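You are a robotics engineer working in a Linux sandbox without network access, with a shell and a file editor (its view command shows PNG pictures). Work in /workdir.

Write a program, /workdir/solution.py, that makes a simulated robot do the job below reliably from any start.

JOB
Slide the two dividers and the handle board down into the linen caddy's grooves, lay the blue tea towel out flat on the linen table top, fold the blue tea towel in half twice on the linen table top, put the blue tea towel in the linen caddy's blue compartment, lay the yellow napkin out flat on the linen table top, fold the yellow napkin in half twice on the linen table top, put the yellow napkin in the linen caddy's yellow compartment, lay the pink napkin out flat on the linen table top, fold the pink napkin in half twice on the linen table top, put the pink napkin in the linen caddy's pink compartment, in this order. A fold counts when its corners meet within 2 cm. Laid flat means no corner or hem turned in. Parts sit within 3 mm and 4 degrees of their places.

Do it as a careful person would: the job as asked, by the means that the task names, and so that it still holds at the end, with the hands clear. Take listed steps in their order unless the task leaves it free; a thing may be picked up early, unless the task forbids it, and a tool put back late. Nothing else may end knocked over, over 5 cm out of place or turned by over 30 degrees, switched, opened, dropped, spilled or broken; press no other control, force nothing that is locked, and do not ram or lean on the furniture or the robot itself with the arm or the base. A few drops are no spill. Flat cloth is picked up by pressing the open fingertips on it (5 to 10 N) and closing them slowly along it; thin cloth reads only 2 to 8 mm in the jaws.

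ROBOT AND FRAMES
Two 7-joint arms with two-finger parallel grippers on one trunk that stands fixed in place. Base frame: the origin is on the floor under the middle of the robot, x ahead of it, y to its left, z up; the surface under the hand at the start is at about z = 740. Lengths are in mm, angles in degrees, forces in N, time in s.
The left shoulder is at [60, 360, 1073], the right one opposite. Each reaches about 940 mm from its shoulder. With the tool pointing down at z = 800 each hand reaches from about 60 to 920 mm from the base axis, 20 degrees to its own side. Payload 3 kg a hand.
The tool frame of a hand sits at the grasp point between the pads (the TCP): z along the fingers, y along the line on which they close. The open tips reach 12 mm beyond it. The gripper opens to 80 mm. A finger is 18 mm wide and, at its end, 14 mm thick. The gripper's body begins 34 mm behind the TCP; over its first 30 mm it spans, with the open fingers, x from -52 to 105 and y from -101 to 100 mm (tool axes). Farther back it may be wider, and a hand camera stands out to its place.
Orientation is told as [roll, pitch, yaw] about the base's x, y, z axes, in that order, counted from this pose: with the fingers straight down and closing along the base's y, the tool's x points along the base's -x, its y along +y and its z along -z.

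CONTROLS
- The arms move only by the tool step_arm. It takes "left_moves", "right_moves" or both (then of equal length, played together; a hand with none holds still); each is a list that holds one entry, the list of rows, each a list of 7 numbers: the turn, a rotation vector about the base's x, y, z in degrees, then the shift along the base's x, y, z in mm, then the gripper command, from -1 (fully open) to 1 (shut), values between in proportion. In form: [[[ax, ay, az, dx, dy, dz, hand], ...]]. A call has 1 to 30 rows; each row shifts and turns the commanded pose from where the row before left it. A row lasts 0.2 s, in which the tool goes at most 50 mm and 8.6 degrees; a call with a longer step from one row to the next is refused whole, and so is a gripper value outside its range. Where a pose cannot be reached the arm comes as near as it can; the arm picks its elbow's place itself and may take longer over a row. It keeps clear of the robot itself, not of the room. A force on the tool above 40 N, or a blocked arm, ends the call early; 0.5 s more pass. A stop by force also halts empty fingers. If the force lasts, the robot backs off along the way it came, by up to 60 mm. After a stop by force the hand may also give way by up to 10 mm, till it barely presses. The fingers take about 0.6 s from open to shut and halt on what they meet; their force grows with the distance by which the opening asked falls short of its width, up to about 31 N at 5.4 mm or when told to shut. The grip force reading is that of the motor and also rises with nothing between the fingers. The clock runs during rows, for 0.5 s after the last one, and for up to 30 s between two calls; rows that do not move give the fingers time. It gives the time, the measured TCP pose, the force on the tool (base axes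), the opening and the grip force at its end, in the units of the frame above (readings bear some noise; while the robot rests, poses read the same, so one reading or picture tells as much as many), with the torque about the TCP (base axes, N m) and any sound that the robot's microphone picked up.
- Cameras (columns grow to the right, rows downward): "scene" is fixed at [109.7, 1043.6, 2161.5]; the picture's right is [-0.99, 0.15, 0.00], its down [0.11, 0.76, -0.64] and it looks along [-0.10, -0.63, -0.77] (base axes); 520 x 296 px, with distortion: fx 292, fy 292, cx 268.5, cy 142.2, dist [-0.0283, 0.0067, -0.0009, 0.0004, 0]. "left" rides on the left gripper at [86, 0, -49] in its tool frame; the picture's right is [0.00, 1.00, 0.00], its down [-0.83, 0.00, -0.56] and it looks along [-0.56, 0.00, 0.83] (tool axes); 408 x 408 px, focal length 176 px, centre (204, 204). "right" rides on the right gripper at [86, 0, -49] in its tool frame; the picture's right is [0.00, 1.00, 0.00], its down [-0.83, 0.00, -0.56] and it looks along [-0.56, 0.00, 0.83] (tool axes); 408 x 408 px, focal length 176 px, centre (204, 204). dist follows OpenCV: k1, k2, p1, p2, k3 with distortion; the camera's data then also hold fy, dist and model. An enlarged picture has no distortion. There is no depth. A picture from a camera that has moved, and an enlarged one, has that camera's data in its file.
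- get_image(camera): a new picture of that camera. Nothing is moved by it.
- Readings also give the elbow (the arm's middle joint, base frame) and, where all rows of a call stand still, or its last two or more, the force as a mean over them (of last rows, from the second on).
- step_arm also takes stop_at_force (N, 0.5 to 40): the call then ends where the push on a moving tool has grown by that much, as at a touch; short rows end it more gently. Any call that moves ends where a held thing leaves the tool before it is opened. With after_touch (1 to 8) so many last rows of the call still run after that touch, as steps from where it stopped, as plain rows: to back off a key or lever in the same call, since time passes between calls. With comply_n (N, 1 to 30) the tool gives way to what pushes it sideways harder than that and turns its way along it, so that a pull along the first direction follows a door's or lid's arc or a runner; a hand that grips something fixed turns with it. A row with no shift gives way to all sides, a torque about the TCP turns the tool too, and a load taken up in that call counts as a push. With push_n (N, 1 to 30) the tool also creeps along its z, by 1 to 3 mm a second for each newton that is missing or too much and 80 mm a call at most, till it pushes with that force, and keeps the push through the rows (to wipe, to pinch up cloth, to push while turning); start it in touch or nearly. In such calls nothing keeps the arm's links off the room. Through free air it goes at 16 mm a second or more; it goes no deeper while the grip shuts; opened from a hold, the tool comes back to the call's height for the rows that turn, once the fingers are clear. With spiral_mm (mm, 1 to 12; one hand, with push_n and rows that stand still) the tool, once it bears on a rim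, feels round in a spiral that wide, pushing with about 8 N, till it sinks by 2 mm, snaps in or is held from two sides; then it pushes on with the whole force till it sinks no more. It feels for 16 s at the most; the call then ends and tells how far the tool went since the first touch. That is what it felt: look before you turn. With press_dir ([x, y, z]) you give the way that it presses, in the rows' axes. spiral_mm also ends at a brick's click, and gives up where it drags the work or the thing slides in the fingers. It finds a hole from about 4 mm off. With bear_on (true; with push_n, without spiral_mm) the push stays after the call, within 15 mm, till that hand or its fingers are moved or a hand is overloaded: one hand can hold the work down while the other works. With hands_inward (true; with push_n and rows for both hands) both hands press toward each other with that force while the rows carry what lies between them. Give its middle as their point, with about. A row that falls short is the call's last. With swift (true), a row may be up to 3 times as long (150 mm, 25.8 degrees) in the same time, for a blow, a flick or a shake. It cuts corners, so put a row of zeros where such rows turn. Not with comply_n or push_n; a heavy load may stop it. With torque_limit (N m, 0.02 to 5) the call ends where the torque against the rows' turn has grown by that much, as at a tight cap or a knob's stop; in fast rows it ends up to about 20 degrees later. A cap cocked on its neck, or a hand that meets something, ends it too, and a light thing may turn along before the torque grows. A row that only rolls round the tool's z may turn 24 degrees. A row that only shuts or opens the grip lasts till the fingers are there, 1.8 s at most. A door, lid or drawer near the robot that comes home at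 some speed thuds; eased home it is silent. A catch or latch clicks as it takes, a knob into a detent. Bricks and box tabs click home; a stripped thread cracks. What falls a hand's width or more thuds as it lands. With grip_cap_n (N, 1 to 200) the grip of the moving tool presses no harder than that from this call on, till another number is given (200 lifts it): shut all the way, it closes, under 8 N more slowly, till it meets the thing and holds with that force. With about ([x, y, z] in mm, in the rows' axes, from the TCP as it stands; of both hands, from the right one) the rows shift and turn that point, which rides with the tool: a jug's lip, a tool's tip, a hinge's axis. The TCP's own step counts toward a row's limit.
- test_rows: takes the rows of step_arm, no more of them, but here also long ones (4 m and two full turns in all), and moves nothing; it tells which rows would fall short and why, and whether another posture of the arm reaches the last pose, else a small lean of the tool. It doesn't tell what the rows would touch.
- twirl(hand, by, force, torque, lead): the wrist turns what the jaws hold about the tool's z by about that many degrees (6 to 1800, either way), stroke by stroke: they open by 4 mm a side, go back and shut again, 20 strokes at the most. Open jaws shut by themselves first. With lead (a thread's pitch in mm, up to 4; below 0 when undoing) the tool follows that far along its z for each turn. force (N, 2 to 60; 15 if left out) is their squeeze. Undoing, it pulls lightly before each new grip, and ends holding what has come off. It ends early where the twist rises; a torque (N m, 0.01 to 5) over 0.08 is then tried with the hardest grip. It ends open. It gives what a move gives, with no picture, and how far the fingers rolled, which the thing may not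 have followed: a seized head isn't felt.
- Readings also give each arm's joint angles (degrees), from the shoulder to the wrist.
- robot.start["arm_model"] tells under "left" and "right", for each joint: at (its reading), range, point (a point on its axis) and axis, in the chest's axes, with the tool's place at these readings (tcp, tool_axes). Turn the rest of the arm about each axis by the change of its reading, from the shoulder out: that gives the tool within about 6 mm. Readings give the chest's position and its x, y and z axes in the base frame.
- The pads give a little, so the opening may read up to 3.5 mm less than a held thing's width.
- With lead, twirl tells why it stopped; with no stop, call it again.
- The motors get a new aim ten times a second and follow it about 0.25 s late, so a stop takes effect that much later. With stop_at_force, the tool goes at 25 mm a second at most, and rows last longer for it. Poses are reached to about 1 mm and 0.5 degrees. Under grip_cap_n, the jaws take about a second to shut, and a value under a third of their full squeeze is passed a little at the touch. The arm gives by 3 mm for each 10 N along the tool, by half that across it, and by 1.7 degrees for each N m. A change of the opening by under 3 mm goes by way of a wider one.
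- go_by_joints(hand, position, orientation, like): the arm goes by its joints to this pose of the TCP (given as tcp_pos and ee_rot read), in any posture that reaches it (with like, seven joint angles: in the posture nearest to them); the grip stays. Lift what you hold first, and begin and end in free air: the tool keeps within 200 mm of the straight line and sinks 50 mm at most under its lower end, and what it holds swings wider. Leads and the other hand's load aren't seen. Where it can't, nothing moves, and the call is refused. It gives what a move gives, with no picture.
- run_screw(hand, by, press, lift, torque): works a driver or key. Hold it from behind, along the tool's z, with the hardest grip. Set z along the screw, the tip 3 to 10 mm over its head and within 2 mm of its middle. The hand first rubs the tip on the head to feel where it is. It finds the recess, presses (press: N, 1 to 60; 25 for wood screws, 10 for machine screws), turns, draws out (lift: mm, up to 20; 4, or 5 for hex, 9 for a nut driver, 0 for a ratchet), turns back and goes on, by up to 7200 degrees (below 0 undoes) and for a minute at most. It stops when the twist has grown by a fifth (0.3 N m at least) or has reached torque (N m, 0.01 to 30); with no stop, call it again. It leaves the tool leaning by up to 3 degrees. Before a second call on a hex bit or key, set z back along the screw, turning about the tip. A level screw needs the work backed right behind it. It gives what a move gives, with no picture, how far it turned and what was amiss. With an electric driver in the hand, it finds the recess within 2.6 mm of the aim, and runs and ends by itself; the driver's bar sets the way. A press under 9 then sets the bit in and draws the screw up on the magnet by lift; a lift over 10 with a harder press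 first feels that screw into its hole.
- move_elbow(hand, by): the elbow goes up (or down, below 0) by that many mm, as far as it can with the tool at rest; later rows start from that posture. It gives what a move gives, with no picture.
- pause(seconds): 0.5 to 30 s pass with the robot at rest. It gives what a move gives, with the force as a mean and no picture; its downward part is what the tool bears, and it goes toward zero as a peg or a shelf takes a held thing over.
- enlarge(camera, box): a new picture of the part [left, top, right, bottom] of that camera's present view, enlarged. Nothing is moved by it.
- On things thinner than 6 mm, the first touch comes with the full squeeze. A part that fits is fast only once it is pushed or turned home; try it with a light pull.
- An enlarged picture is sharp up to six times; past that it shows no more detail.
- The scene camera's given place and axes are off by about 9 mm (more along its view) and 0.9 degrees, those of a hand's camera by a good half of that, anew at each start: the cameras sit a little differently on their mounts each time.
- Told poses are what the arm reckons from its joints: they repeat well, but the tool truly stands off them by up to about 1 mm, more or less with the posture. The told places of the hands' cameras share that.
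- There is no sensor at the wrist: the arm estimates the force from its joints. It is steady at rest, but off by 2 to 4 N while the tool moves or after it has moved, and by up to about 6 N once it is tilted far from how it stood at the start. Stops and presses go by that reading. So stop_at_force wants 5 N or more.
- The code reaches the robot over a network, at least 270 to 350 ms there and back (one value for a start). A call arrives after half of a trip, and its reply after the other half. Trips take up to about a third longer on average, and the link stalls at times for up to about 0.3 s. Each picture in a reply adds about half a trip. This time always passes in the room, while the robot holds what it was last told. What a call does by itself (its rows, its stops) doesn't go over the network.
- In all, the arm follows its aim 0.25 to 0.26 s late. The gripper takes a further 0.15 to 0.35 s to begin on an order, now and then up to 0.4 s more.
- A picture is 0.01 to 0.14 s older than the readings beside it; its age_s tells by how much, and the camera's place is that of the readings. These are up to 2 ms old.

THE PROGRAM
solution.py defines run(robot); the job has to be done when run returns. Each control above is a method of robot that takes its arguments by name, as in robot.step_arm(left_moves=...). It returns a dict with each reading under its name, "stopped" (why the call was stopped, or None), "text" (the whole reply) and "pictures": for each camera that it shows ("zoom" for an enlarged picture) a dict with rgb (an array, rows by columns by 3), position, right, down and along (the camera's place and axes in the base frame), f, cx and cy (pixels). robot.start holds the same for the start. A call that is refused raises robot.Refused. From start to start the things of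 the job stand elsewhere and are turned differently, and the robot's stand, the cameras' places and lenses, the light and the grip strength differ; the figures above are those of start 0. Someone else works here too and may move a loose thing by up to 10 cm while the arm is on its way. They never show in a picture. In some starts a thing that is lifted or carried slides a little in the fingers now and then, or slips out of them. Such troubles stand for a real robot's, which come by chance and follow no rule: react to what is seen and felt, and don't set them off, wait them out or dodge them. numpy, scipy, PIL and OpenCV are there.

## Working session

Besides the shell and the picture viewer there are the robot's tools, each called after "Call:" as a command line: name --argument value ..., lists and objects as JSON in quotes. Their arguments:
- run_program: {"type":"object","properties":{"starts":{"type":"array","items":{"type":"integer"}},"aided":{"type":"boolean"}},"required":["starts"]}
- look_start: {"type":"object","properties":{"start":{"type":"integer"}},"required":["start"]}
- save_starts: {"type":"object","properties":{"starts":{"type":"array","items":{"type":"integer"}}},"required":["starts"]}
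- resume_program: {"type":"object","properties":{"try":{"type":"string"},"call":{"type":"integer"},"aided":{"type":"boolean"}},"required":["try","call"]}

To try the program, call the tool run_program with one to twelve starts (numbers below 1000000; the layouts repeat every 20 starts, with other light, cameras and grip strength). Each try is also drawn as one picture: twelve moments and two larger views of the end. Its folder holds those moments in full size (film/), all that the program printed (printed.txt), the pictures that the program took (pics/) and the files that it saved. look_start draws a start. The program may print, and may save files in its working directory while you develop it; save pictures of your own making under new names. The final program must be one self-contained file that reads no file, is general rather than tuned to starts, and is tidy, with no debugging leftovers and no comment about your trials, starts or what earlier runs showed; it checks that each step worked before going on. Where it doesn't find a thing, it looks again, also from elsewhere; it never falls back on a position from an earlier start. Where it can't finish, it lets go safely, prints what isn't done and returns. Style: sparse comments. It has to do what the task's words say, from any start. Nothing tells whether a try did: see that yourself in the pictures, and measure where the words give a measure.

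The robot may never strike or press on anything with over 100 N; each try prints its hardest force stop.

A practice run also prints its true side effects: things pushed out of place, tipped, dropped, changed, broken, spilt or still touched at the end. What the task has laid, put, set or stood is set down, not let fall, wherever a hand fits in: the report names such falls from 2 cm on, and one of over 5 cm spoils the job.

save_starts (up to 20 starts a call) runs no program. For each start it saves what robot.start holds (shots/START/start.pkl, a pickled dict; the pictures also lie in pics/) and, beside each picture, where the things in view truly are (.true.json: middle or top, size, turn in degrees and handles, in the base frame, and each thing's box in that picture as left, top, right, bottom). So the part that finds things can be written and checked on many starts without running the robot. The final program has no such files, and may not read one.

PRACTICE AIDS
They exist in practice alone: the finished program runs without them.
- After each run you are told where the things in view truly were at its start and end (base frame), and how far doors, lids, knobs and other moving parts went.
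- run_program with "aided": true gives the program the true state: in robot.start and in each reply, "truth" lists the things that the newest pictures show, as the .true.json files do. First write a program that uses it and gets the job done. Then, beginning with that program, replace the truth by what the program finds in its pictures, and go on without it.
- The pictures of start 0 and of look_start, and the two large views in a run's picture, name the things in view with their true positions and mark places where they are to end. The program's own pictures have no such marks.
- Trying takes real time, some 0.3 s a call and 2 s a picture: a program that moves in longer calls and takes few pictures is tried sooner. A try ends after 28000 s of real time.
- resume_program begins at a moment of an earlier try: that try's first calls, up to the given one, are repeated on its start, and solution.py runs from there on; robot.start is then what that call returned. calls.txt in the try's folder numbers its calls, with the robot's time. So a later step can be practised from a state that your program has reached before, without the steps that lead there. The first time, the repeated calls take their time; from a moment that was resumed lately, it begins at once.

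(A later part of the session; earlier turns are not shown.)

```bash
cd /workdir; sed -n 1,370p src/d_cloth.py
```

```text
Cloth = namedtuple('Cloth', 'name colour long short')
CLOTHS = (Cloth('blue tea towel', 'blue', 393.0, 258.0),
          Cloth('yellow napkin', 'yellow', 251.0, 251.0),
          Cloth('pink napkin', 'pink', 251.0, 251.0))
Grasp = namedtuple('Grasp', 'score ends whole side')
Oblong = namedtuple('Oblong', 'middle facing depth width corners')
NEAREST = 245.0
PINCH = 40.0
OVERHANG = 22.0
TIME_LIMIT = 3300.0
OVERVIEW = vec(200, 255)
STOWING_TURNS = ((0, 0), (0, -9), (0, 8), (0, 14), (0, 20), (180, 0), (180, 14), (180, 26), (180, 32))


def pair(middle, line, gap, z, out=0.0, back=0.0, opening=None):
    """Way points for both hands back to back on a line, leaning apart and leaning back."""
    ways = {}
    for hand in HANDS:
        outward = along(line) * SIDE[hand]
        turn = leaning(leaning(SQUARE_ON[hand] + (0, 0, line - 90), -outward, out), along(line + 90), back)
        ways[hand] = Way(raised(middle + outward * gap / 2, z), turn, opening)
    return ways


def chain(*stops):
    return {hand: [stop[hand] for stop in stops] for hand in stops[0]}


def backed(grips, by):
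    return {hand: way._replace(at=way.at - tool_axes(way.turn)[:, 2] * by) for hand, way in grips.items()}


def clearance(grips):
    """How near the middle lines of the two hands' bodies and cameras come to each other."""
    spine = np.r_[np.linspace((0, -101, -50), (0, 101, -50), 15), np.linspace((0, 0, -50), (95, 0, -50), 7)]
    left, right = (way.at + spine @ tool_axes(way.turn).T for way in grips.values())
    return np.linalg.norm(left[:, None] - right, axis=-1).min()


def skim_length(hang):
    """How far the hands go while they lay hanging cloth down: its hem must trail before it takes weight."""
    return 130 + (hang - 49) / 0.8


def fingertips(spots, x, z, lean, opening=None):
    """Way points with the fingers tipped forwards and the end of the rear pad at this x and height."""
    ways = {}
    for hand, y in spots.items():
        turn = leaning(SQUARE_ON[hand], vec(1, 0), lean)
        _, closing, fingers = tool_axes(turn).T
        ways[hand] = Way(vec(x, y, TABLE + z) - TIP * fingers + closing * np.sign(closing[0]) * (opening or 0) / 2, turn, opening)
    return ways


def oblong(shape):
    """The rectangle that an outline follows; its depth lies in the direction that faces away from the robot."""
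    box = cv2.boxPoints(cv2.minAreaRect(shape.contour)).astype(float)
    box = box[np.argsort([heading(p - box.mean(0)) for p in box])]
    lines = []
    for a, b in zip(box, np.roll(box, -1, 0)):
        way = unit(b - a)
        on, off = (shape.points - a) @ way, (shape.points - a) @ across(way)
        near = shape.points[(on > 12) & (on < norm(b - a) - 12) & (np.abs(off) < 30)]
        line = cv2.fitLine(near.astype(np.float32), cv2.DIST_HUBER, 0, 0.01, 0.01).ravel() if len(near) > 20 else np.r_[way, a]
        lines.append((line[2:], line[:2]))
    corners = np.array([p + u * np.linalg.lstsq(np.array([u, -v]).T, q - p, rcond=None)[0][0]
                        for (p, u), (q, v) in zip(np.roll(lines, 1, 0), lines)], float)
    corners = min((np.roll(corners, k, 0) for k in range(4)), key=lambda c: abs(heading(c[1] + c[2] - c[0] - c[3])))
    deep, wide = (SQUARE.T @ corners) / 2
    return Oblong(corners.mean(0), heading(deep - across(wide)), norm(deep), norm(wide), corners)


def spans(shape, frame, corner):
    """The depth and width of an outline at one corner of its rectangle, counted from the opposite sides."""
    near = shape.points[np.linalg.norm(shape.points - frame.corners[corner], axis=1) < 45] - frame.corners[corner - 2]
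    sides = [unit(frame.corners[corner - k] - frame.corners[corner - 2]) for k in ((1, 3) if corner % 2 else (3, 1))]
    return vec(*(np.abs(near @ across(side)).max(initial=0) for side in sides))


class Linen:
    """Lays out, folds and stows one cloth."""

    def __init__(self, cloth, arms, eyes, table, fixtures):
        self.cloth, self.arms, self.eyes, self.table, self.fixtures = cloth, arms, eyes, table, fixtures
        self.diagonal = np.hypot(cloth.long, cloth.short)
        self.random = np.random.default_rng(0)
        self.lane = self.left = self.place = self.plan = self.wood = self.room = None
        self.tail, self.missed = vec(0, 0), []

    def obstacles(self):
        grid = np.stack(np.meshgrid(*(np.linspace(-half - 6, half + 6, 25) for half in HOLDER)), -1).reshape(-1, 2)
        return np.concatenate([self.fixtures(), raised(placed(self.table.holder, grid), HOLDER_TOP)])

    def glance(self, middle, half):
        """Takes a picture of this part of the table from above."""
        middle = vec(max(middle[0], self.table.front - 16 + half[0]), middle[1])
        hand = 'left' if middle[1] > 40 else 'right'
        camera = (min(middle[0], 700), middle[1] + 20 * SIDE[hand], TABLE + np.clip(1.85 * max(half), 300, 470))
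        self.eyes.go(hand, camera, SQUARE_ON[hand] + (0, 12, 0))
        self.plan, self.wood = self.eyes.plan(hand, middle - half, middle + half), self.eyes.wood[hand]

    def outline(self, cloth):
        """The outline of a cloth in the last picture, or None."""
        x, y = np.moveaxis(self.plan.xy, -1, 0)
        outline = self.plan.outline(cloth_mask(self.plan, cloth.colour, self.wood) & (x > self.table.front - 4) & (y > self.table.right))
        return Shape(outline) if outline is not None and cv2.contourArea(outline.astype(np.float32)) > 3000 else None

    def choose_lane(self):
        """Clears a lane between the caddy and the other cloths, as near the robot's middle as it can be."""
        table, half = self.table, self.cloth.long / 2
        needed = table.right + self.cloth.long + 50
        for attempt in range(4):
            self.glance((table.front + 260, table.right + 560), vec(280, 255))
            others = [shape for shape in map(self.outline, CLOTHS[CLOTHS.index(self.cloth) + 1:]) if shape]
            near = [(point, shape) for shape in others for point in shape.points if point[0] < table.back - 20]
            point, shape = min(near, key=lambda item: item[0][1], default=((0, table.right + 780), None))
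            if point[1] > needed or attempt == 3:
                break
            self.shove(point + unit(shape.middle - point) * 40, needed - point[1] + 30)
        self.left, own = point[1], self.outline(self.cloth)
        self.lane = max(table.right + half + 25, min(self.left - half - 20, max(0, table.right + half + 70)))
        self.place = vec(table.front + 170, self.lane) if own is None or own.middle[1] < self.lane + 180 else own.middle

    def shove(self, spot, by):
        """Presses on a cloth that lies in the way and slides it to the left."""
        grip = {'left': Way(raised(spot, DOWN + 3), SQUARE_ON['left'], 30)}
        self.arms.travel(backed(grip, 110))
        if self.reachable(grip):
            self.touch_down(grip, 6)
            self.arms.shift(grip, (0, by, 0), step=15, push_n=6)
        self.arms.rise()

    def look(self, half=OVERVIEW):
        """The cloth's outline, looking elsewhere when it is not where it was left."""
        table = self.table
        elsewhere = [vec(table.front + x, table.right + y) for x in (190, 420) for y in (220, 600)]
        for middle in (self.place, *elsewhere):
            for _ in range(3):
                self.glance(middle, half)
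                shape, half = self.outline(self.cloth), np.maximum(half, OVERVIEW) + (25, 0)
                if shape is None:
                    break
                low, high = shape.points.min(0), shape.points.max(0)
                middle = (low + high) / 2
                if (low > self.plan.xy[3, 3]).all() and (high < self.plan.xy[-4, -4]).all():
                    break
            if shape is not None:
                self.place = shape.middle
                self.map_room(shape)
                return shape
        if self.fetch():
            return self.look()
        raise Failed(f'the {self.cloth.name} is not to be seen')

    def map_room(self, shape):
        """How far inside the cloth each point lies, where a fingertip can reach the table."""
        free = cv2.fillPoly(np.zeros(self.plan.seen.shape, np.uint8), [np.int32(shape.points - self.plan.low)[:, ::-1]], 1)
        holder = placed(self.table.holder, SQUARE * (HOLDER + 18))
        cv2.fillPoly(free, [np.int32(holder - self.plan.low)[:, ::-1]], 0)
        free[self.plan.xy[..., 1] < self.table.right + 18] = 0
        self.room = cv2.distanceTransform(free, cv2.DIST_L2, 5) - cv2.distanceTransform(1 - free, cv2.DIST_L2, 5)

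    def bite(self, target, closing, swings):
        """The pinch nearest to a point with both fingertips on the cloth: its cost, place and swing."""
        steps = np.arange(-72, 73, 2.0)
        spots = target + np.stack(np.meshgrid(steps, steps), -1)
        base = np.linalg.norm(spots - target, axis=-1) + 10 * np.maximum(NEAREST - spots[..., 0], 0)
        for miss in self.missed:
            base += 2 * np.maximum(14 - np.linalg.norm(spots - miss, axis=-1), 0)

        def room(points):
            return np.nan_to_num(sample(self.room, (points - self.plan.low + 0.5)[..., ::-1]), nan=-50)

        bites = []
        for swing in swings:
            tip = along(closing + swing) * PINCH / 2
            lack = 11 - np.min([room(spots + tip), room(spots - tip), room(spots) - 7], 0)
            cost = base + 0.2 * abs(swing) + 5 * np.maximum(lack, 0)
            bites.append((cost.min(), spots[np.unravel_index(cost.argmin(), cost.shape)], swing))
        return min(bites, key=lambda bite: bite[0])

    def holds(self, hands=HANDS):
        return all(self.arms.width(hand) > 0.8 for hand in hands)

    def reachable(self, grips, *then):
        obstacles = self.obstacles()
        if any(touches(obstacles, way, way.opening) for way in grips.values()):
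            return False
        return self.arms.can(chain(backed(grips, 110), grips, *then), 50, 8.5)

    def stand_off(self):
        """Takes the empty hands up and apart."""
        arms = self.arms
        low = {hand: Way(arms.at(hand), arms.turn(hand)) for hand in HANDS if arms.at(hand)[2] < CLEAR - 20}
        if low:
            arms.move(backed(low, 100))
        gap = arms.at('left') - arms.at('right')
        if norm(gap) < 220:
            arms.move({hand: Way(arms.at(hand) + SIDE[hand] * (unit(gap) * 40 + (0, 80, 0)) + (0, 0, 30)) for hand in HANDS})

    def touch_down(self, grips, force=7):
        """Presses the open fingertips on the cloth; true if they got there."""
        arms = self.arms
        for stop in (backed(grips, 110), backed(grips, 28)):
            if arms.move(stop) and any(arms.off(hand, stop[hand]) > 12 for hand in grips):
                return False
            if any(arms.off(hand, stop[hand]) > 4 for hand in grips):
                arms.move(stop)
        arms.move(backed(grips, 1.5), step=5, stop_at_force=10)
        arms.press(grips, force)
        return all(arms.at(hand)[2] < way.at[2] + 12 for hand, way in grips.items())

    def gather(self, hands):
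        """Draws the pressed fingertips together along the cloth."""
        arms = self.arms
        for _ in range(3):
            widths = {hand: arms.width(hand) for hand in hands}
            count = int(max(widths.values()) / 10)
            ladders = {hand: np.linspace(width, min(width, 9), count + 1)[1:] for hand, width in widths.items()}
            if not count or not arms.follow({h: [Way(opening=w) for w in ladders[h]] for h in hands}, push_n=7, rest=2):
                break
        arms.follow({hand: [Way(arms.at(hand) + (0, 0, 3)), Way(opening=SHUT)] for hand in hands})
        if max(arms.width(hand) for hand in hands) > 6:
            arms.grip(hands, SHUT, rest=2)

    def pinch(self, grips):
        """Gathers the cloth between the fingers; true if all these hands hold it."""
        arms = self.arms
        if self.touch_down(grips):
            self.gather(grips)
            if self.holds(grips):
                self.missed = []
                return True
        self.missed += [way.at[:2] for hand, way in grips.items() if not 0.8 < arms.width(hand) < 12]
        arms.grip(grips, PINCH, rest=1)
        self.stand_off()
        return False

    def let_go(self, hands, onward=(0, 0)):
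        self.arms.grip(hands, 26, rest=1)
        self.arms.shift(hands, (*onward, 45), step=15)
        self.arms.rise()

    def put_down(self):
        """Lowers whatever the hands still hold onto the middle of the lane and lets go."""
        arms, middle = self.arms, vec(self.table.front + 170, self.lane)
        arms.rise(TABLE + 200)
        gap = np.clip(norm(arms.at('left') - arms.at('right')), 130, 0.8 * self.cloth.long)
        arms.follow(chain(*[pair(middle, 90, gap, TABLE + z, 8) for z in (self.cloth.short, 40)]), step=25)
        self.let_go(HANDS)
        self.place, self.tail = middle, vec(0, 0)

    def lay(self, ways, step, within=60):
        """Carries the cloth through these way points; if that is cut short, puts it down and gives false."""
        self.arms.follow(ways, step=step)
        arrived = all(self.arms.off(hand, stops[-1]) < within for hand, stops in ways.items())
        if not arrived:
            self.put_down()
        return arrived

    def tighten(self, lift, most):
        """Lifts the cloth and draws the hands apart till it is taut; gives their distance, or None if it was lost."""
        arms = self.arms
        if arms.follow(chain(*lift), step=38, rest=2) and self.holds():
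            arms.move(lift[-1])
        if not self.holds() or any(arms.off(hand, lift[-1][hand]) > 60 for hand in HANDS):
            return self.put_down()
        spare = (most - (arms.at('left') - arms.at('right'))[1]) / 2
        taut = arms.move({h: Way(arms.at(h) + (0, SIDE[h] * spare, 0)) for h in HANDS}, step=12, stop_at_force=6)
        if not self.holds():
            return self.put_down()
        return (arms.at('left') - arms.at('right'))[1] - (6 if taut else 0)

    def sweep(self, gap, track):
        """Way points for both hands side by side, from (x, y, height, lean) points."""
        out = np.interp(gap, (130, 220), (12, 0))
        return chain(*[pair(vec(x, y), 90, gap, TABLE + z, out, lean) for x, y, z, lean in track])

    def grain(self, start, end, inward):
        """1 where the stripes run along this edge, -1 where they run across it."""
        grey = cv2.GaussianBlur(self.plan.rgb[..., 0], (0, 0), 1.2)
        points = np.linspace(start, end, 40)[3:-3, None] + inward * np.arange(12, 40, 2)[:, None]
        i, j = np.clip((points - self.plan.low).astype(int), 0, np.array(grey.shape) - 1).reshape(-1, 2).T
        slope = np.stack(np.gradient(grey), -1)[i, j]
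        over, on = ((slope @ inward) ** 2).sum(), ((slope @ across(inward)) ** 2).sum()
        return (over - on) / (over + on + 1e-6)

    def rating(self, shape, corner):
        """How likely a corner of the outline is a free corner of the cloth; those that hung lowest are."""
        behind = (shape.points @ self.tail).max() - corner.at @ self.tail
        misses = sum(norm(corner.at - miss) < 60 for miss in self.missed)
        quality = corner.quality if corner.at[0] > self.table.front + 4 else -0.1
        return (0.15 + quality) * (0.3 + 0.7 * np.exp(-behind / 130)) * 0.5 ** misses

    def edge_grasps(self, shape, corner, sense):
        """Ways to hold a corner and the straight edge that leaves it in this sense, each with its promise."""
        cloth, end = self.cloth, shape.points[corner.ends[sense < 0]]
        partners = [c.at for c in shape.corners if c is not corner and norm(c.at - end) < 30 and c.quality > 0.15]
        end = partners[0] if partners else end
        length, way = norm(end - corner.at), unit(end - corner.at)
        lengthwise = cloth.long == cloth.short or self.grain(corner.at, end, across(way) * sense) > -0.2
        side = cloth.long if lengthwise else cloth.short
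        missing = side - length
        if lengthwise and -25 < missing < 50:
            # A shortfall is a hem turned in at one end, which only opens if the fingers keep off it.
            inset = 0 if partners and missing < 12 else max(missing, 10) + 14
            hung_lower = (corner.at - end) @ self.tail > 100
            yield 2.0 if inset else 3.0, (corner.at + way * inset * (not hung_lower), end - way * inset), True
        for spare in (30, 70, 120):
            reach = min(length, side) - spare
            promise = 1.4 * reach / side if not lengthwise else (0.3 + 0.9 * reach / side) * (0.6 if partners else 1)
            yield promise, (corner.at, corner.at + way * reach), False

    def grasps(self, shape):
        """Pairs of points to lift the cloth by: a corner with one of its edges, or else two corners."""
        found = []
        for corner in shape.corners:
            rating = self.rating(shape, corner)
            for sense in (1, -1):
                found += [Grasp(rating * promise, ends, whole, 1) for promise, ends, whole in self.edge_grasps(shape, corner, sense)]
            for other in shape.corners:
                promise = 0.25 + 0.25 * norm(other.at - corner.at) / self.cloth.long
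                found.append(Grasp(min(rating, self.rating(shape, other)) * promise, (corner.at, other.at), False, 0))
        return [grasp for grasp in found if norm(np.subtract(*grasp.ends)) > 130]

    def hoist(self, grips, x, z):
        """Way points that lift two pinched points and turn the line between them across the lane."""
        left, right = (grips[hand].at[:2] for hand in HANDS)
        middle, line, gap = (left + right) / 2, wrap(heading(left - right), 90), norm(left - right) - 8
        stops = [{hand: Way(raised(way.at, TABLE + 90), way.turn) for hand, way in grips.items()}]
        for part in (1 / 3, 2 / 3, 1):
            stops.append(pair(middle + (vec(x, self.lane) - middle) * part, line + (90 - line) * part, gap,
                              TABLE + 90 + (z - 90) * min(1, 1.5 * part), abs(line - 90) * (1 - part) / 5))
        return stops

    def stance(self, grasp):
        """Grips for both hands on these two points, or None if they cannot get there."""
        ends = sorted(grasp.ends, key=lambda end: -end[1])
        for left, right in (ends, ends[::-1]):
            line = wrap(heading(left - right), 90)
            swings = [s for s in ((0,) if grasp.whole else (0, 30, -30, 60, -60)) if abs(line + s - 90) < 108]
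            if abs(line - 90) > 108:
                continue
            bites = {hand: self.bite(end, line + 90, swings) for hand, end in zip(HANDS, (left, right))}
            if max(bite[0] for bite in bites.values()) > (55 if grasp.whole else 90):
                continue
            for out in (-3, 10, 18, -13):
                grips = {hand: pair(spot, line + swing, 0, DOWN, out, 0, PINCH)[hand] for hand, (_, spot, swing) in bites.items()}
                roomy = clearance(grips) > np.interp(abs(line - 90), (40, 80), (110, 170))
                if roomy and self.reachable(grips, *self.hoist(grips, self.table.front + 120, 300)):
                    return grips
        return None

    def spread(self, grips):
        """Stretches the held edge and draws the cloth over the table's front edge onto the table."""
        arms, table, cloth, top = self.arms, self.table, self.cloth, 10 + 0.85 * self.diagonal
        gap = self.tighten(self.hoist(grips, table.front + 90, top), self.diagonal)
        if not gap:
            return
        gap, y, far = min(gap, 2 * (self.lane - table.right - 35)), self.lane, table.back - 30
        if gap < cloth.long - 110 and cloth.long > 300:
            far, beside = table.front + 356, self.lane - table.holder[1]
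            y = table.holder[1] + np.copysign(max(abs(beside), 45), beside)
        ends = [(far - less, y, 38, lean) for less, lean in ((0, 8), (0, -14), (30, -14), (60, -14))]
        end = next((end for end in ends if arms.can(self.sweep(gap, [end]))), ends[-1])
        for near, lean, low in ((table.front - 34, 25, 0.6 * cloth.short), (table.front - 26, 45, 0.6 * cloth.short), (NEAREST, 25, top - 60)):
            track = [(near, y, top, lean), (near, y, low, lean), (near + 140, y, max(90, low - 70), 25)]
            if arms.can(self.sweep(gap, track)):
```

```bash
cd /workdir; sed -n 370,740p src/d_cloth.py
```

```text
            if arms.can(self.sweep(gap, track)):
                break
        if self.lay(self.sweep(gap, track + [end]), 38, 130):
            self.let_go(HANDS, (10, 0))
            self.place = vec((table.front + far) / 2 + 20, y)

    def smooth(self, grips):
        """Lays the cloth down towards the robot, lets the held hem hang out, and draws it back."""
        arms, table, cloth, y = self.arms, self.table, self.cloth, self.lane
        hang, far, near = cloth.short - 15, table.back - 20, max(NEAREST, table.front - 14)
        lift = self.hoist(grips, far, hang + 15)
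        if not arms.can(chain(*lift), 50, 8.5):
            lift = self.hoist(grips, table.front + 120, 300) + lift[-1:]
        gap = self.tighten(lift, cloth.long)
        track = [(far - 15, y, hang, 0), (far - 80, y, hang - 32, 0), (near + 48, y, 55, 10), (near, y, 38, 15)]
        if not gap or not self.lay(self.sweep(gap, track), 24):
            return
        arms.grip(HANDS, 50, rest=3)
        arms.rise()
        hem = near + cloth.short - 64
        if self.touch_down(pair(vec(hem - 45, y), 90, cloth.long - 80, DOWN, -3, 0, 20), 6):
            for _ in range(3):
                if not arms.shift(HANDS, (table.front + 246 - arms.at('right')[0], 0, 0), step=15, push_n=6):
                    break
                arms.press(HANDS, 6)
        arms.rise()
        self.place = vec(table.front + 170, y)

    def run_of(self, hand):
        """Where this hand begins and ends when it draws the cloth out along the lane."""
        return np.clip(self.lane + SIDE[hand] * self.diagonal * vec(0.5, -0.47), self.table.right + 45, self.left - 45)

    def draw_out(self, hand):
        """Lifts what this hand has pinched and draws it out along the lane."""
        (first, last), side, turn = self.run_of(hand), SIDE[hand], SQUARE_ON[hand]
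        x, top = self.table.front + 146, TABLE + self.diagonal
        if self.lay({hand: [Way(raised(self.arms.at(hand), TABLE + 0.6 * self.diagonal)), Way((x, first, top), turn),
                            Way((x, first - side * 110, top - 70)), Way((x, last, TABLE + 40), turn)]}, 40):
            self.let_go([hand])
            self.place, self.tail = vec(x, self.lane), vec(0, side)

    def trail(self, shape):
        """Draws the cloth out by one corner."""
        arms = self.arms
        corners = sorted(shape.corners, key=lambda c: -self.rating(shape, c) * self.random.uniform(0.7, 1))
        inner = [(shape.middle + (point - shape.middle) * 0.6, heading(point - shape.middle)) for point in shape.points[::40]]
        for target, closing in [(c.at, heading(c.inward)) for c in corners] + inner:
            cost, spot, swing = self.bite(target, closing, (0, 30, -30, 60, -60))
            for hand in sorted(HANDS, key=lambda h: -SIDE[h] * spot[1]) if cost < 80 else ():
                side, other = SIDE[hand], OTHER[hand]
                grip = {hand: Way(raised(spot, DOWN), closing_along(hand, closing + swing), PINCH + 4)}
                arms.move({other: arms.make_room(other, side * min(side * self.run_of(hand)[1], side * spot[1]))})
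                if self.reachable(grip):
                    if self.pinch(grip):
                        self.draw_out(hand)
                    return
        for hand in HANDS:
            arms.unwind(hand)

    def turn_out(self, shape, corner):
        """Opens a turned-in corner: one fingertip pins the cloth while the other strokes outwards over the crease."""
        arms = self.arms
        crease = shape.points[np.linalg.norm(shape.points - corner, axis=1).argmin()]
        depth = norm(crease - corner)
        outward = unit(unit(corner - shape.middle) + (corner - crease) / 12)
        pin, stroke = crease - outward * (depth + 22), min(78, 1.6 * depth + 30)
        for hand in sorted(HANDS, key=lambda h: -SIDE[h] * corner[1]):
            grip = {hand: Way(raised(pin, DOWN - 1), closing_along(hand, heading(outward)), 4)}
            arms.travel(backed(grip, 110))
            if self.reachable(grip, {hand: Way(grip[hand].at + raised(outward, 0) * stroke / 2)}):
                if self.touch_down(grip, 5):
                    at = arms.at(hand)
                    arms.follow({hand: [Way(at + raised(outward, 0) * (w - 4) / 2, None, w) for w in np.arange(10, stroke, 6)]}, rest=2)
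                return arms.rise()

    def is_flat(self, shape):
        frame, cloth = oblong(shape), self.cloth
        sides = np.linalg.norm(frame.corners - np.roll(frame.corners, -1, 0), axis=1)
        return (np.abs(sides - (cloth.short, cloth.long) * 2).max() < 9 and shape.area > 0.95 * cloth.long * cloth.short
                and min(shape.depth(corner) for corner in frame.corners) > -7
                and abs(frame.facing) < 20 and norm(frame.middle - (self.table.front + 170, self.lane)) < 70)

    def ears(self, shape):
        """How deeply each corner of a nearly spread cloth is turned in, for those that are."""
        if shape.area < 0.8 * self.cloth.long * self.cloth.short:
            return {}
        return {k: -shape.depth(corner) for k, corner in enumerate(oblong(shape).corners) if -55 < shape.depth(corner) <= -7}

    def shortest_hem(self, shape):
        """The grasp that stretches a hem with a tuck in it: the one that falls shortest of the hem across from it."""
        corners = oblong(shape).corners
        sides = np.linalg.norm(corners - np.roll(corners, -1, 0), axis=1)
        k = np.argmin(sides - np.roll(sides, 2))
        return Grasp(20, (corners[k], corners[k - 3]), sides[k] > self.cloth.long - 60, 0)

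    def best_grasp(self, shape, stale, ear):
        """The most promising grasp in reach and its grips; an ear that lies underneath calls for the edge across from it."""
        def promise(grasp):
            opposite = ear is not None and grasp.whole and (np.mean(grasp.ends, 0) - shape.middle)[0] * (ear - shape.middle)[0] < -6000
            return grasp.score * (5 if opposite else 1) * self.random.lognormal(0, 0.02 + 0.08 * stale)

        for hand in HANDS:
            self.arms.poise(hand, 30)
        grasps = self.grasps(shape)
        if stale % 3 == 2 and shape.area > 0.96 * self.cloth.long * self.cloth.short:
            grasps.append(self.shortest_hem(shape))
        for grasp in sorted(grasps, key=promise, reverse=True)[:16]:
            grips = self.stance(grasp)
            if grips:
                return grasp, grips
        return None, None

    def lay_flat(self):
        """Spreads the cloth again and again till it lies flat; gives its rectangle."""
        best, stale, stroked = 0.0, 0, {}
        while self.arms.now['time_s'] < TIME_LIMIT:
            shape = self.look()
            if self.is_flat(shape):
                return oblong(shape)
            ears, cover = self.ears(shape), shape.area / (self.cloth.long * self.cloth.short)
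            yielding = [k for k, depth in ears.items() if depth < 0.7 * stroked.get(k, np.inf)]
            if yielding:
                stroked[yielding[0]] = ears[yielding[0]]
                self.turn_out(shape, oblong(shape).corners[yielding[0]])
                continue
            ear = oblong(shape).corners[max(ears, key=ears.get)] if ears and cover > 0.93 else None
            stale = 0 if cover > 1.08 * best else stale + 1
            best, grips = max(best, cover), None
            if stale < (9 if cover > 0.8 else 5) and abs(shape.middle[1] - self.lane) < 170:
                grasp, grips = self.best_grasp(shape, stale, ear)
            if not grips:
                self.trail(shape)
                best, stale, stroked = 0.0, 0, {}
            elif self.pinch(grips):
                flip = ear is not None and ear[0] > shape.middle[0] + 60 > np.mean(grasp.ends, 0)[0] + 120
                smooth = grasp.whole and cover > 0.64 and not flip
                holder = min(HANDS, key=lambda hand: norm(grips[hand].at[:2] - grasp.ends[0]))
                self.tail, stroked = vec(1, 0) if smooth else vec(-1, 0.4 * SIDE[holder] * grasp.side), {}
                (self.smooth if smooth else self.spread)(grips)
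        raise Failed(f'the {self.cloth.name} would not lie flat')

    def doubling(self, flat, line, end, out):
        """Grips on the cloth's middle line, way points that lift it by them, and those that lay it down doubled."""
        hang, gap = (self.cloth.long - PINCH) / 2 + 12, flat.depth - 60
        start = -skim_length(hang)

        def stop(run, height, back):
            return pair(end + (0, run - start / 2 - 12), line, gap, TABLE + height, out, back if line else -back)

        lift = [pair(flat.middle, line + flat.facing, gap, TABLE + hang + 35, out), stop(start, hang + 25, 20)]
        lay = [stop(start + 25, hang + 4, 20), stop(start + 130, hang - 20, 20), stop(0, 29, 17)]
        return pair(flat.middle, line + flat.facing, gap, DOWN, out, 0, PINCH), lift, lay

    def line_up(self, flat):
        """Brings the arms into postures in which they can make the first fold; gives its way points, or None."""
        arms = self.arms
        for line, flare in ((0, 70), (180, 70), (0, 130), (180, 130), (0, 10)):
            arms.rise()
            arms.follow(chain(pair(flat.middle, 90, 400, TABLE + 280, 5, 0, PINCH),
                              pair(flat.middle, 50 + line * 4 / 9, 330, TABLE + 240, 10)))
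            for hand in HANDS:
                arms.poise(hand, flare)
            for margin in (21, 46):
                for out in (8, 14, 2):
                    end = vec(self.table.front + margin + self.cloth.short / 2, self.lane)
                    grips, lift, lay = self.doubling(flat, line, end, out)
                    if self.reachable(grips, *lift, *lay):
                        return grips, lift, lay
        return None

    def measure(self, middle, size, corners):
        """The rectangle that the folded cloth covers, or None if layers stick out at the corners that should meet."""
        self.place = middle
        shape = self.look(size / 2 + 45)
        found = oblong(shape)
        excess = np.max([spans(shape, found, corner) for corner in corners], 0) - size
        neat = (excess < (4, 4.5) + size * (0.028, 0.02)).all() and max(size - (found.depth, found.width)) < 7
        return found if neat and min(shape.depth(found.corners[corner]) for corner in corners) > -14 else None

    def fold_once(self, flat):
        """Lifts the flat cloth by its middle line and lays it down doubled, fold to the left; gives its rectangle, or None."""
        arms = self.arms
        ways = self.line_up(flat)
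        if ways is None or not self.pinch(ways[0]):
            return None
        _, lift, lay = ways
        arms.follow(chain(*lift), step=25, rest=2)
        if not self.holds() or any(arms.off(hand, lift[-1][hand]) > 15 for hand in HANDS):
            return self.put_down()
        if not self.lay(chain(*lay), 15):
            return None
        fold = (arms.at('left') + arms.at('right'))[:2] / 2
        self.let_go(HANDS, (0, 25))
        self.stand_off()
        self.tail = vec(0, -1)
        return self.measure(fold + (0, 15 - flat.width / 4), vec(flat.depth, flat.width / 2), (0, 1))

    def clasping(self, spots, lean):
        """Way points in which the rear fingers come up from under an overhanging hem and raise it."""
        tilt = np.radians(lean)
        opening = min(78, 35 / np.sin(tilt))
        deep = opening * np.sin(tilt) - 7
        track = ((-OVERHANG - 8, 40), (-OVERHANG - 8, -deep), (-max(6, OVERHANG - 0.7 * deep * np.tan(tilt)), -deep), (-10, -3), (-3, 3))
        return [fingertips(spots, self.table.front + x, z, lean, opening) for x, z in track]

    def edge_lean(self, spots):
        """Brings the hands over the table's front edge; gives the greatest lean at which they can clasp there."""
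        arms = self.arms
        arms.travel(fingertips(spots, self.table.front + 106, 130, 10, 40))
        for flare in (30, 120):
            for hand in spots:
                arms.poise(hand, flare)
            for lean in (38, 31, 25, 20, 16, 12):
                if arms.can(chain(*self.clasping(spots, lean)), 50, 8.5):
                    return lean
        raise Failed("the table's front edge is out of reach")

    def slide(self, hem, inward, length, y):
        """Presses on the folded cloth and slides it till this hem overhangs the table's front edge."""
        arms, inset = self.arms, np.clip(length / 2, 62, 85)
        goal = vec(self.table.front - OVERHANG - 3 + inset, y)
        for hand in ('right', 'left'):
            grip = {hand: Way(raised(hem + along(inward) * inset, DOWN), SQUARE_ON[hand] + (0, 0, inward), 40)}
            arms.travel(backed(grip, 110))
            if self.reachable(grip, {hand: Way(raised(goal, DOWN), SQUARE_ON[hand])}) and self.touch_down(grip, 6):
                arms.move({hand: Way(raised(goal, arms.at(hand)[2]), SQUARE_ON[hand])}, step=12, least=int(abs(inward) / 5) + 1)
                arms.rise()
                self.place = vec(self.table.front + length / 2, y)
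                return True
        return False

    def clasp(self, hem, inward, length, width):
        """Takes all the layers of a hem between the fingers; gives the hands' places along the edge, or None."""
        arms, y = self.arms, np.clip(20, self.table.right + 140, self.left - 140)
        if not self.slide(hem, inward, length, y):
            return None
        spots = {'left': y + width / 2 - 30, 'right': y - width / 2 + 30} if width > 160 else {'right': y}
        lean = self.edge_lean(spots)
        ways = self.clasping(spots, lean)
        arms.move(ways[0])
        arms.follow(chain(*ways[1:]), step=8, least=2)
        for _ in range(3):
            opening = max(arms.width(hand) for hand in spots)
            closing = [fingertips(spots, self.table.front - 3, 3, lean, w) for w in np.linspace(opening, 9, int(opening / 7))[1:]]
            if not closing or not arms.follow(chain(*closing), least=2):
                break
        arms.grip(spots, SHUT, rest=2)
        if self.holds(spots):
            return spots
        arms.grip(spots, 40, rest=1)
        self.stand_off()
        return None

    def arc(self, spots, track):
        """Way points for clasping hands, from (distance from the front edge, height, lean) points."""
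        return chain(*[fingertips(spots, self.table.front + x, z, lean) for x, z, lean in track])

    def far_hem(self, strip):
        """How far from the front edge the half that stays on the table ends, or None if that is not seen."""
        corner = vec(self.table.front + strip.depth - OVERHANG, self.place[1] - strip.width / 2)
        plan = self.eyes.plan('right', corner + (-55, 8), corner + (45, 100), TABLE + 3)
        mask = cloth_mask(plan, self.cloth.colour, self.eyes.wood['right']) > 0
        ends = np.where(mask, plan.xy[..., 0], 0).max(0)[mask[5] & plan.seen[-5] & ~mask[-5]]
        return np.median(ends) - self.table.front if len(ends) > 30 else None

    def fold_again(self, strip):
        """Turns the near end of the doubled cloth over onto its far end; gives the packet, or None."""
        reach = strip.depth / 2 - OVERHANG
        spots = self.clasp(strip.corners[[0, 3]].mean(0), strip.facing, strip.depth, strip.width)
        if not spots or not self.lay(self.arc(spots, ((6, 16, 18), (0.45 * reach, 0.5 * reach, 8), (reach - 16, reach - 20, 0))), 12):
            return None
        far = self.far_hem(strip) or strip.depth - OVERHANG - 8
        # What is missing between the edge and the far hem is in the jaws, and falls forwards when they open.
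        end = far - (strip.depth - far) + 2
        if not self.lay(self.arc(spots, ((end / 2 + 22, end / 2 - 14, -8), (end - 40, 40, -16), (end, 18, -20))), 12):
            return None
        self.let_go(spots, (15, 0))
        self.tail = vec(1, 0)
        packet = self.measure(vec(self.table.front + far - strip.depth / 4, self.place[1]), vec(strip.depth / 2, strip.width), (1,))
        return None if packet is None or self.dog_eared(packet) else packet

    def dog_eared(self, packet):
        """True if a slanting edge crosses the top layer at the corner where the hems meet."""
        corner = packet.corners[1]
        self.eyes.go('right', raised(corner + (8, -48), TABLE + 174), SQUARE_ON['right'] + (0, 12, 0))
        view = self.eyes.close_up('right', raised(corner + (-12, 12) + 45 * SQUARE, TABLE + 4))
        grid = np.stack(np.meshgrid(np.arange(-45, -6, 0.5), np.arange(13, 45, 0.5), indexing='ij'), -1)
        light = cv2.GaussianBlur(view.rgb.max(-1).astype(np.float32), (0, 0), 2.5)
        light = np.log(sample(light, view.pixel(raised(placed(vec(*corner, packet.facing), grid), TABLE + 6))) + 8)
        return (np.abs(light[:, 5:] - light[:, :-5]) > 0.2).sum() > 80

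    def stowing(self, length, yaw, tilt):
        """Way points that draw the hanging packet over the caddy's wall and lay it in its compartment."""
        caddy, hang = self.table.caddy, length - OVERHANG + TIP
        x, final = COMPARTMENTS[self.cloth.colour][0] - max(tilt, 0) / 4, np.interp(length, (126, 196), (10 - max(tilt - 14, 0) / 2, 15))
        track = ((160, hang + 70, 0, 0), (140, hang + 35, 0, 0), (70, 0.8 * hang + 25, 10, 0.5), (10, 0.55 * hang + 20, 15, 1),
                 (31 - length / 2, 41, final, 1))
        return [Way(raised(placed(caddy, (x, -y)), TABLE + z),
                    leaning(leaning(vec(0, 0, caddy[2] + yaw), along(caddy[2] - 90), lean), along(caddy[2]), tilt * (part if tilt < 0 else 1)))
                for y, z, lean, part in track]

    def in_caddy(self, middle, half):
        """Looks at this part of the caddy; gives the points, in its frame, that have the cloth's colour."""
        caddy, (patch, contrast) = self.table.caddy, COMPARTMENTS[self.cloth.colour]
        middle, wood = placed(caddy, (middle, 0)), self.eyes.wood['right']
        self.eyes.go('right', (min(middle[0], 740), middle[1] - 20, TABLE + max(340, 1.6 * half)), SQUARE_ON['right'] + (0, 12, 0))
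        plan = self.eyes.plan('right', middle - (half, 190), middle + (half, 190), FLOOR + 4)
        mask = cloth_mask(plan, self.cloth.colour, wood) & ((chroma(plan.rgb) - wood - GREEN) @ contrast > 0.5 * contrast @ contrast)
        points = plan.xy[cv2.morphologyEx(mask, cv2.MORPH_CLOSE, np.ones((13, 13))) > 0] - caddy[:2]
        return points @ np.array([along(caddy[2]), along(caddy[2] + 90)]).T - (patch, 0)

    def stowed(self, packet):
        """True if the cloth lies inside its compartment and is still as long and wide as the packet was."""
        points = self.in_caddy(COMPARTMENTS[self.cloth.colour][0], 140)
        outside = (np.abs(points) > (86, 126)).any(1).sum()
        widths = np.histogram(points[:, 1], np.arange(-130, 131, 2))[0] / 2
        widths = widths[widths > 2 * PATCH[0] + 9]
        return outside < 150 and abs(2 * len(widths) - packet.width) < 18 and abs(np.median(widths) - packet.depth) < 14

    def fetch(self):
        """Takes the cloth back to the lane if any of it lies in or on the caddy; true if it did."""
        arms, caddy, patch = self.arms, self.table.caddy, COMPARTMENTS[self.cloth.colour][0]
        for _ in range(5):
            points = self.in_caddy(0, 300)
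            points = points[(np.abs(points + (patch, 0)) < CADDY + (0, 55)).all(1) & (points[:, 1] < CADDY[1])]
            loose = points[(np.abs(points) > PATCH + 5).any(1)]
            if len(loose) < 600:
                break
            spots = points[::37]
            spots = spots[np.argsort(np.linalg.norm(spots - loose.mean(0), axis=1) + self.random.uniform(0, 25, len(spots)))]
            grips = ({'right': Way(raised(placed(caddy, spot + (patch, 0)), DOWN + 8), vec(0, tilt, caddy[2] + yaw), 60)}
                     for spot in spots[::5][:30] for yaw, tilt in ((0, 0), (0, -10), (180, 0)))
            grip = next(filter(self.reachable, grips), None)
            if grip and self.pinch(grip):
                arms.move({'left': arms.make_room('left', self.run_of('right')[1])})
                self.draw_out('right')
                return True
        return False

    def stow(self, packet):
        """Carries the packet into its compartment by the side where its hems meet; true if it lies there."""
        arms, table, hang = self.arms, self.table, packet.width - OVERHANG
        table.refind_caddy()
        routes = (self.stowing(packet.width, *turn) for turn in STOWING_TURNS)
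        route = next((r for r in routes if not touches(self.fixtures(), r[-1], 26) and arms.can({'right': r})), None)
        if route is None:
            raise Failed(f'the {self.cloth.colour} compartment is out of reach')
        spots = self.clasp(packet.corners[:2].mean(0), packet.facing + 90, packet.width, packet.depth)
        if not spots:
            return False
        track = ((6, 16, 18), (0.35 * hang, 0.5 * hang, 5), (0.7 * hang, hang, 0), (0.7 * hang, hang + 70, 0))
        if not self.lay(self.arc(spots, track), 20):
            return False
        if self.lay({'right': [route[0]] * 3}, 25) and self.lay({'right': route[1:]}, 15):
            self.let_go(spots, along(table.caddy[2] + 90) * 15)
        if self.stowed(packet):
            return True
        self.fetch()
        return False

    def put_away(self):
        """Takes the cloth through all its steps; where one of them spoils it, they begin again."""
        self.choose_lane()
        for _ in range(7):
            strip = self.fold_once(self.lay_flat())
            packet = strip and self.fold_again(strip)
            if packet and self.stow(packet):
                return self.table.filled.append(self.cloth.colour)
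        raise Failed(f'the {self.cloth.name} would not fold neatly')
```

```bash
cd /workdir; for f in runs/065_start*/log.txt runs/068_start*/log.txt; do echo "$f" | cut -c6-17 | tr '\n' ' '; grep -E "route|STOW" $f | cut -c13-175 | tr '\n' ' '; echo; done; ls runs/070_start260/pics | head -8; cat tools/off.py
```

```text
065_start200 STOW True out 0 -6 -3 [2, 2, 5, 9, 4, 7] [[-67, 93, 9], [-66, 95, 10], [-65, 94, 12], [-60, 94, 14]] 
065_start201 STOW True out 0 -1 0 [5, 2, 12, 13, 7, 12] [[-63, 91, 9], [-65, 95, 11], [-66, 97, 12], [-55, 100, 14]] 
065_start202 STOW True out 0 -2 -2 [4, 13, 3, 7, 9, 11] [[-59, 98, 15], [-55, 98, 16], [-66, 96, 9], [-64, 98, 10]] 
065_start203 STOW True out 0 -4 0 [12, 9, 4, 14, 12, 12] [[-61, 93, 20], [-65, 93, 9], [-58, 98, 10], [-54, 97, 9]] 
065_start204 
065_start205 STOW True out 0 -3 0 [3, 13, 5, 8, 10, 10] [[-60, 93, 17], [-57, 93, 18], [-66, 91, 9], [-63, 95, 10]] 
065_start207 STOW True out 0 -3 1 [5, 4, 30, 27, 6, 30] [[-61, 92, 9], [-65, 95, 10], [-63, 98, 10], [-43, 84, 28]] 
065_start209 STOW True out 0 -2 2 [15, 16, 11, 8, 12, 9] [[-67, 97, 13], [-52, 100, 14], [-61, 88, 9], [-60, 99, 9]] 
065_start210 
065_start213 
065_start215 STOW True out 0 0 -1 [5, 10, 12, 6, 9, 8] [[-63, 98, 11], [-59, 95, 9], [-59, 97, 19], [-67, 94, 11]] 
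065_start217 STOW True out 0 -1 0 [4, 2, 7, 8, 5, 8] [[-60, 91, 9], [-63, 94, 10], [-63, 94, 12], [-57, 95, 15]] 
068_start220 
068_start224  route 0 0 STOW True out 0 -1 0 [48, 51, 6, 6, 10, 53] [[-59, 63, 21], [-17, 41, 13], [-63, 62, 12], [-64, 64, 18]] 
068_start226 
068_start227 
068_start229  route 0 0  route 0 -9 STOW True out 0 1 3 [7, 2, 8, 5, 5, 9] [[-59, 69, 15], [-56, 67, 9], [-57, 68, 10], [-64, 70, 13]] 
068_start230  route 0 0  route 0 -9  route 0 8  route 0 14 STOW True out 0 2 5 [16, 6, 13, 11, 16, 12] [[-57, 58, 9], [-60, 64, 24], [-65, 61, 23], [-55, 54, 19]] 
068_start232  route 0 0  route 0 -9  route 0 8 STOW True out 0 4 2 [9, 2, 6, 6, 9, 5] [[-56, 61, 9], [-64, 59, 12], [-65, 61, 11], [-60, 57, 10]] 
068_start233 
068_start234 
068_start235 
068_start238  route 0 0  route 0 -9 STOW True out 0 4 3 [2, 14, 5, 15, 14, 15] [[-53, 66, 10], [-55, 67, 9], [-61, 67, 22], [-64, 70, 20]] 
068_start239 
000_left.json
000_left.png
000_right.json
000_right.png
000_scene.json
000_scene.png
002_right.json
002_right.png
import sys, glob, pickle, numpy as np, cv2
src = ''.join(open(f).read() for f in sorted(glob.glob('/workdir/src/*.py'))); exec(src)
np.set_printoptions(precision=1, suppress=True, linewidth=200)
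def pic(run, n): return pickle.load(open(glob.glob(f'/workdir/runs/{run}*/p{n:03d}_*.pkl')[0], 'rb'))
class FakeArms:
    def __init__(s): s.now = {}
    at = Arms.at; turn = Arms.turn
def calibrated(run):
    eyes = Eyes(None, FakeArms()); it = iter(range(1, 6)); eyes.go = lambda *a: None
    eyes.whole = lambda h: View(pic(run, next(it)))
    t = [t for t in pic(run, 1)['truth'] if t['name'] == 'linen caddy'][0]
    Table.find_caddy = lambda s: vec(*t['centre'][:2], 0)
    return Table(eyes.arms, eyes), eyes
```

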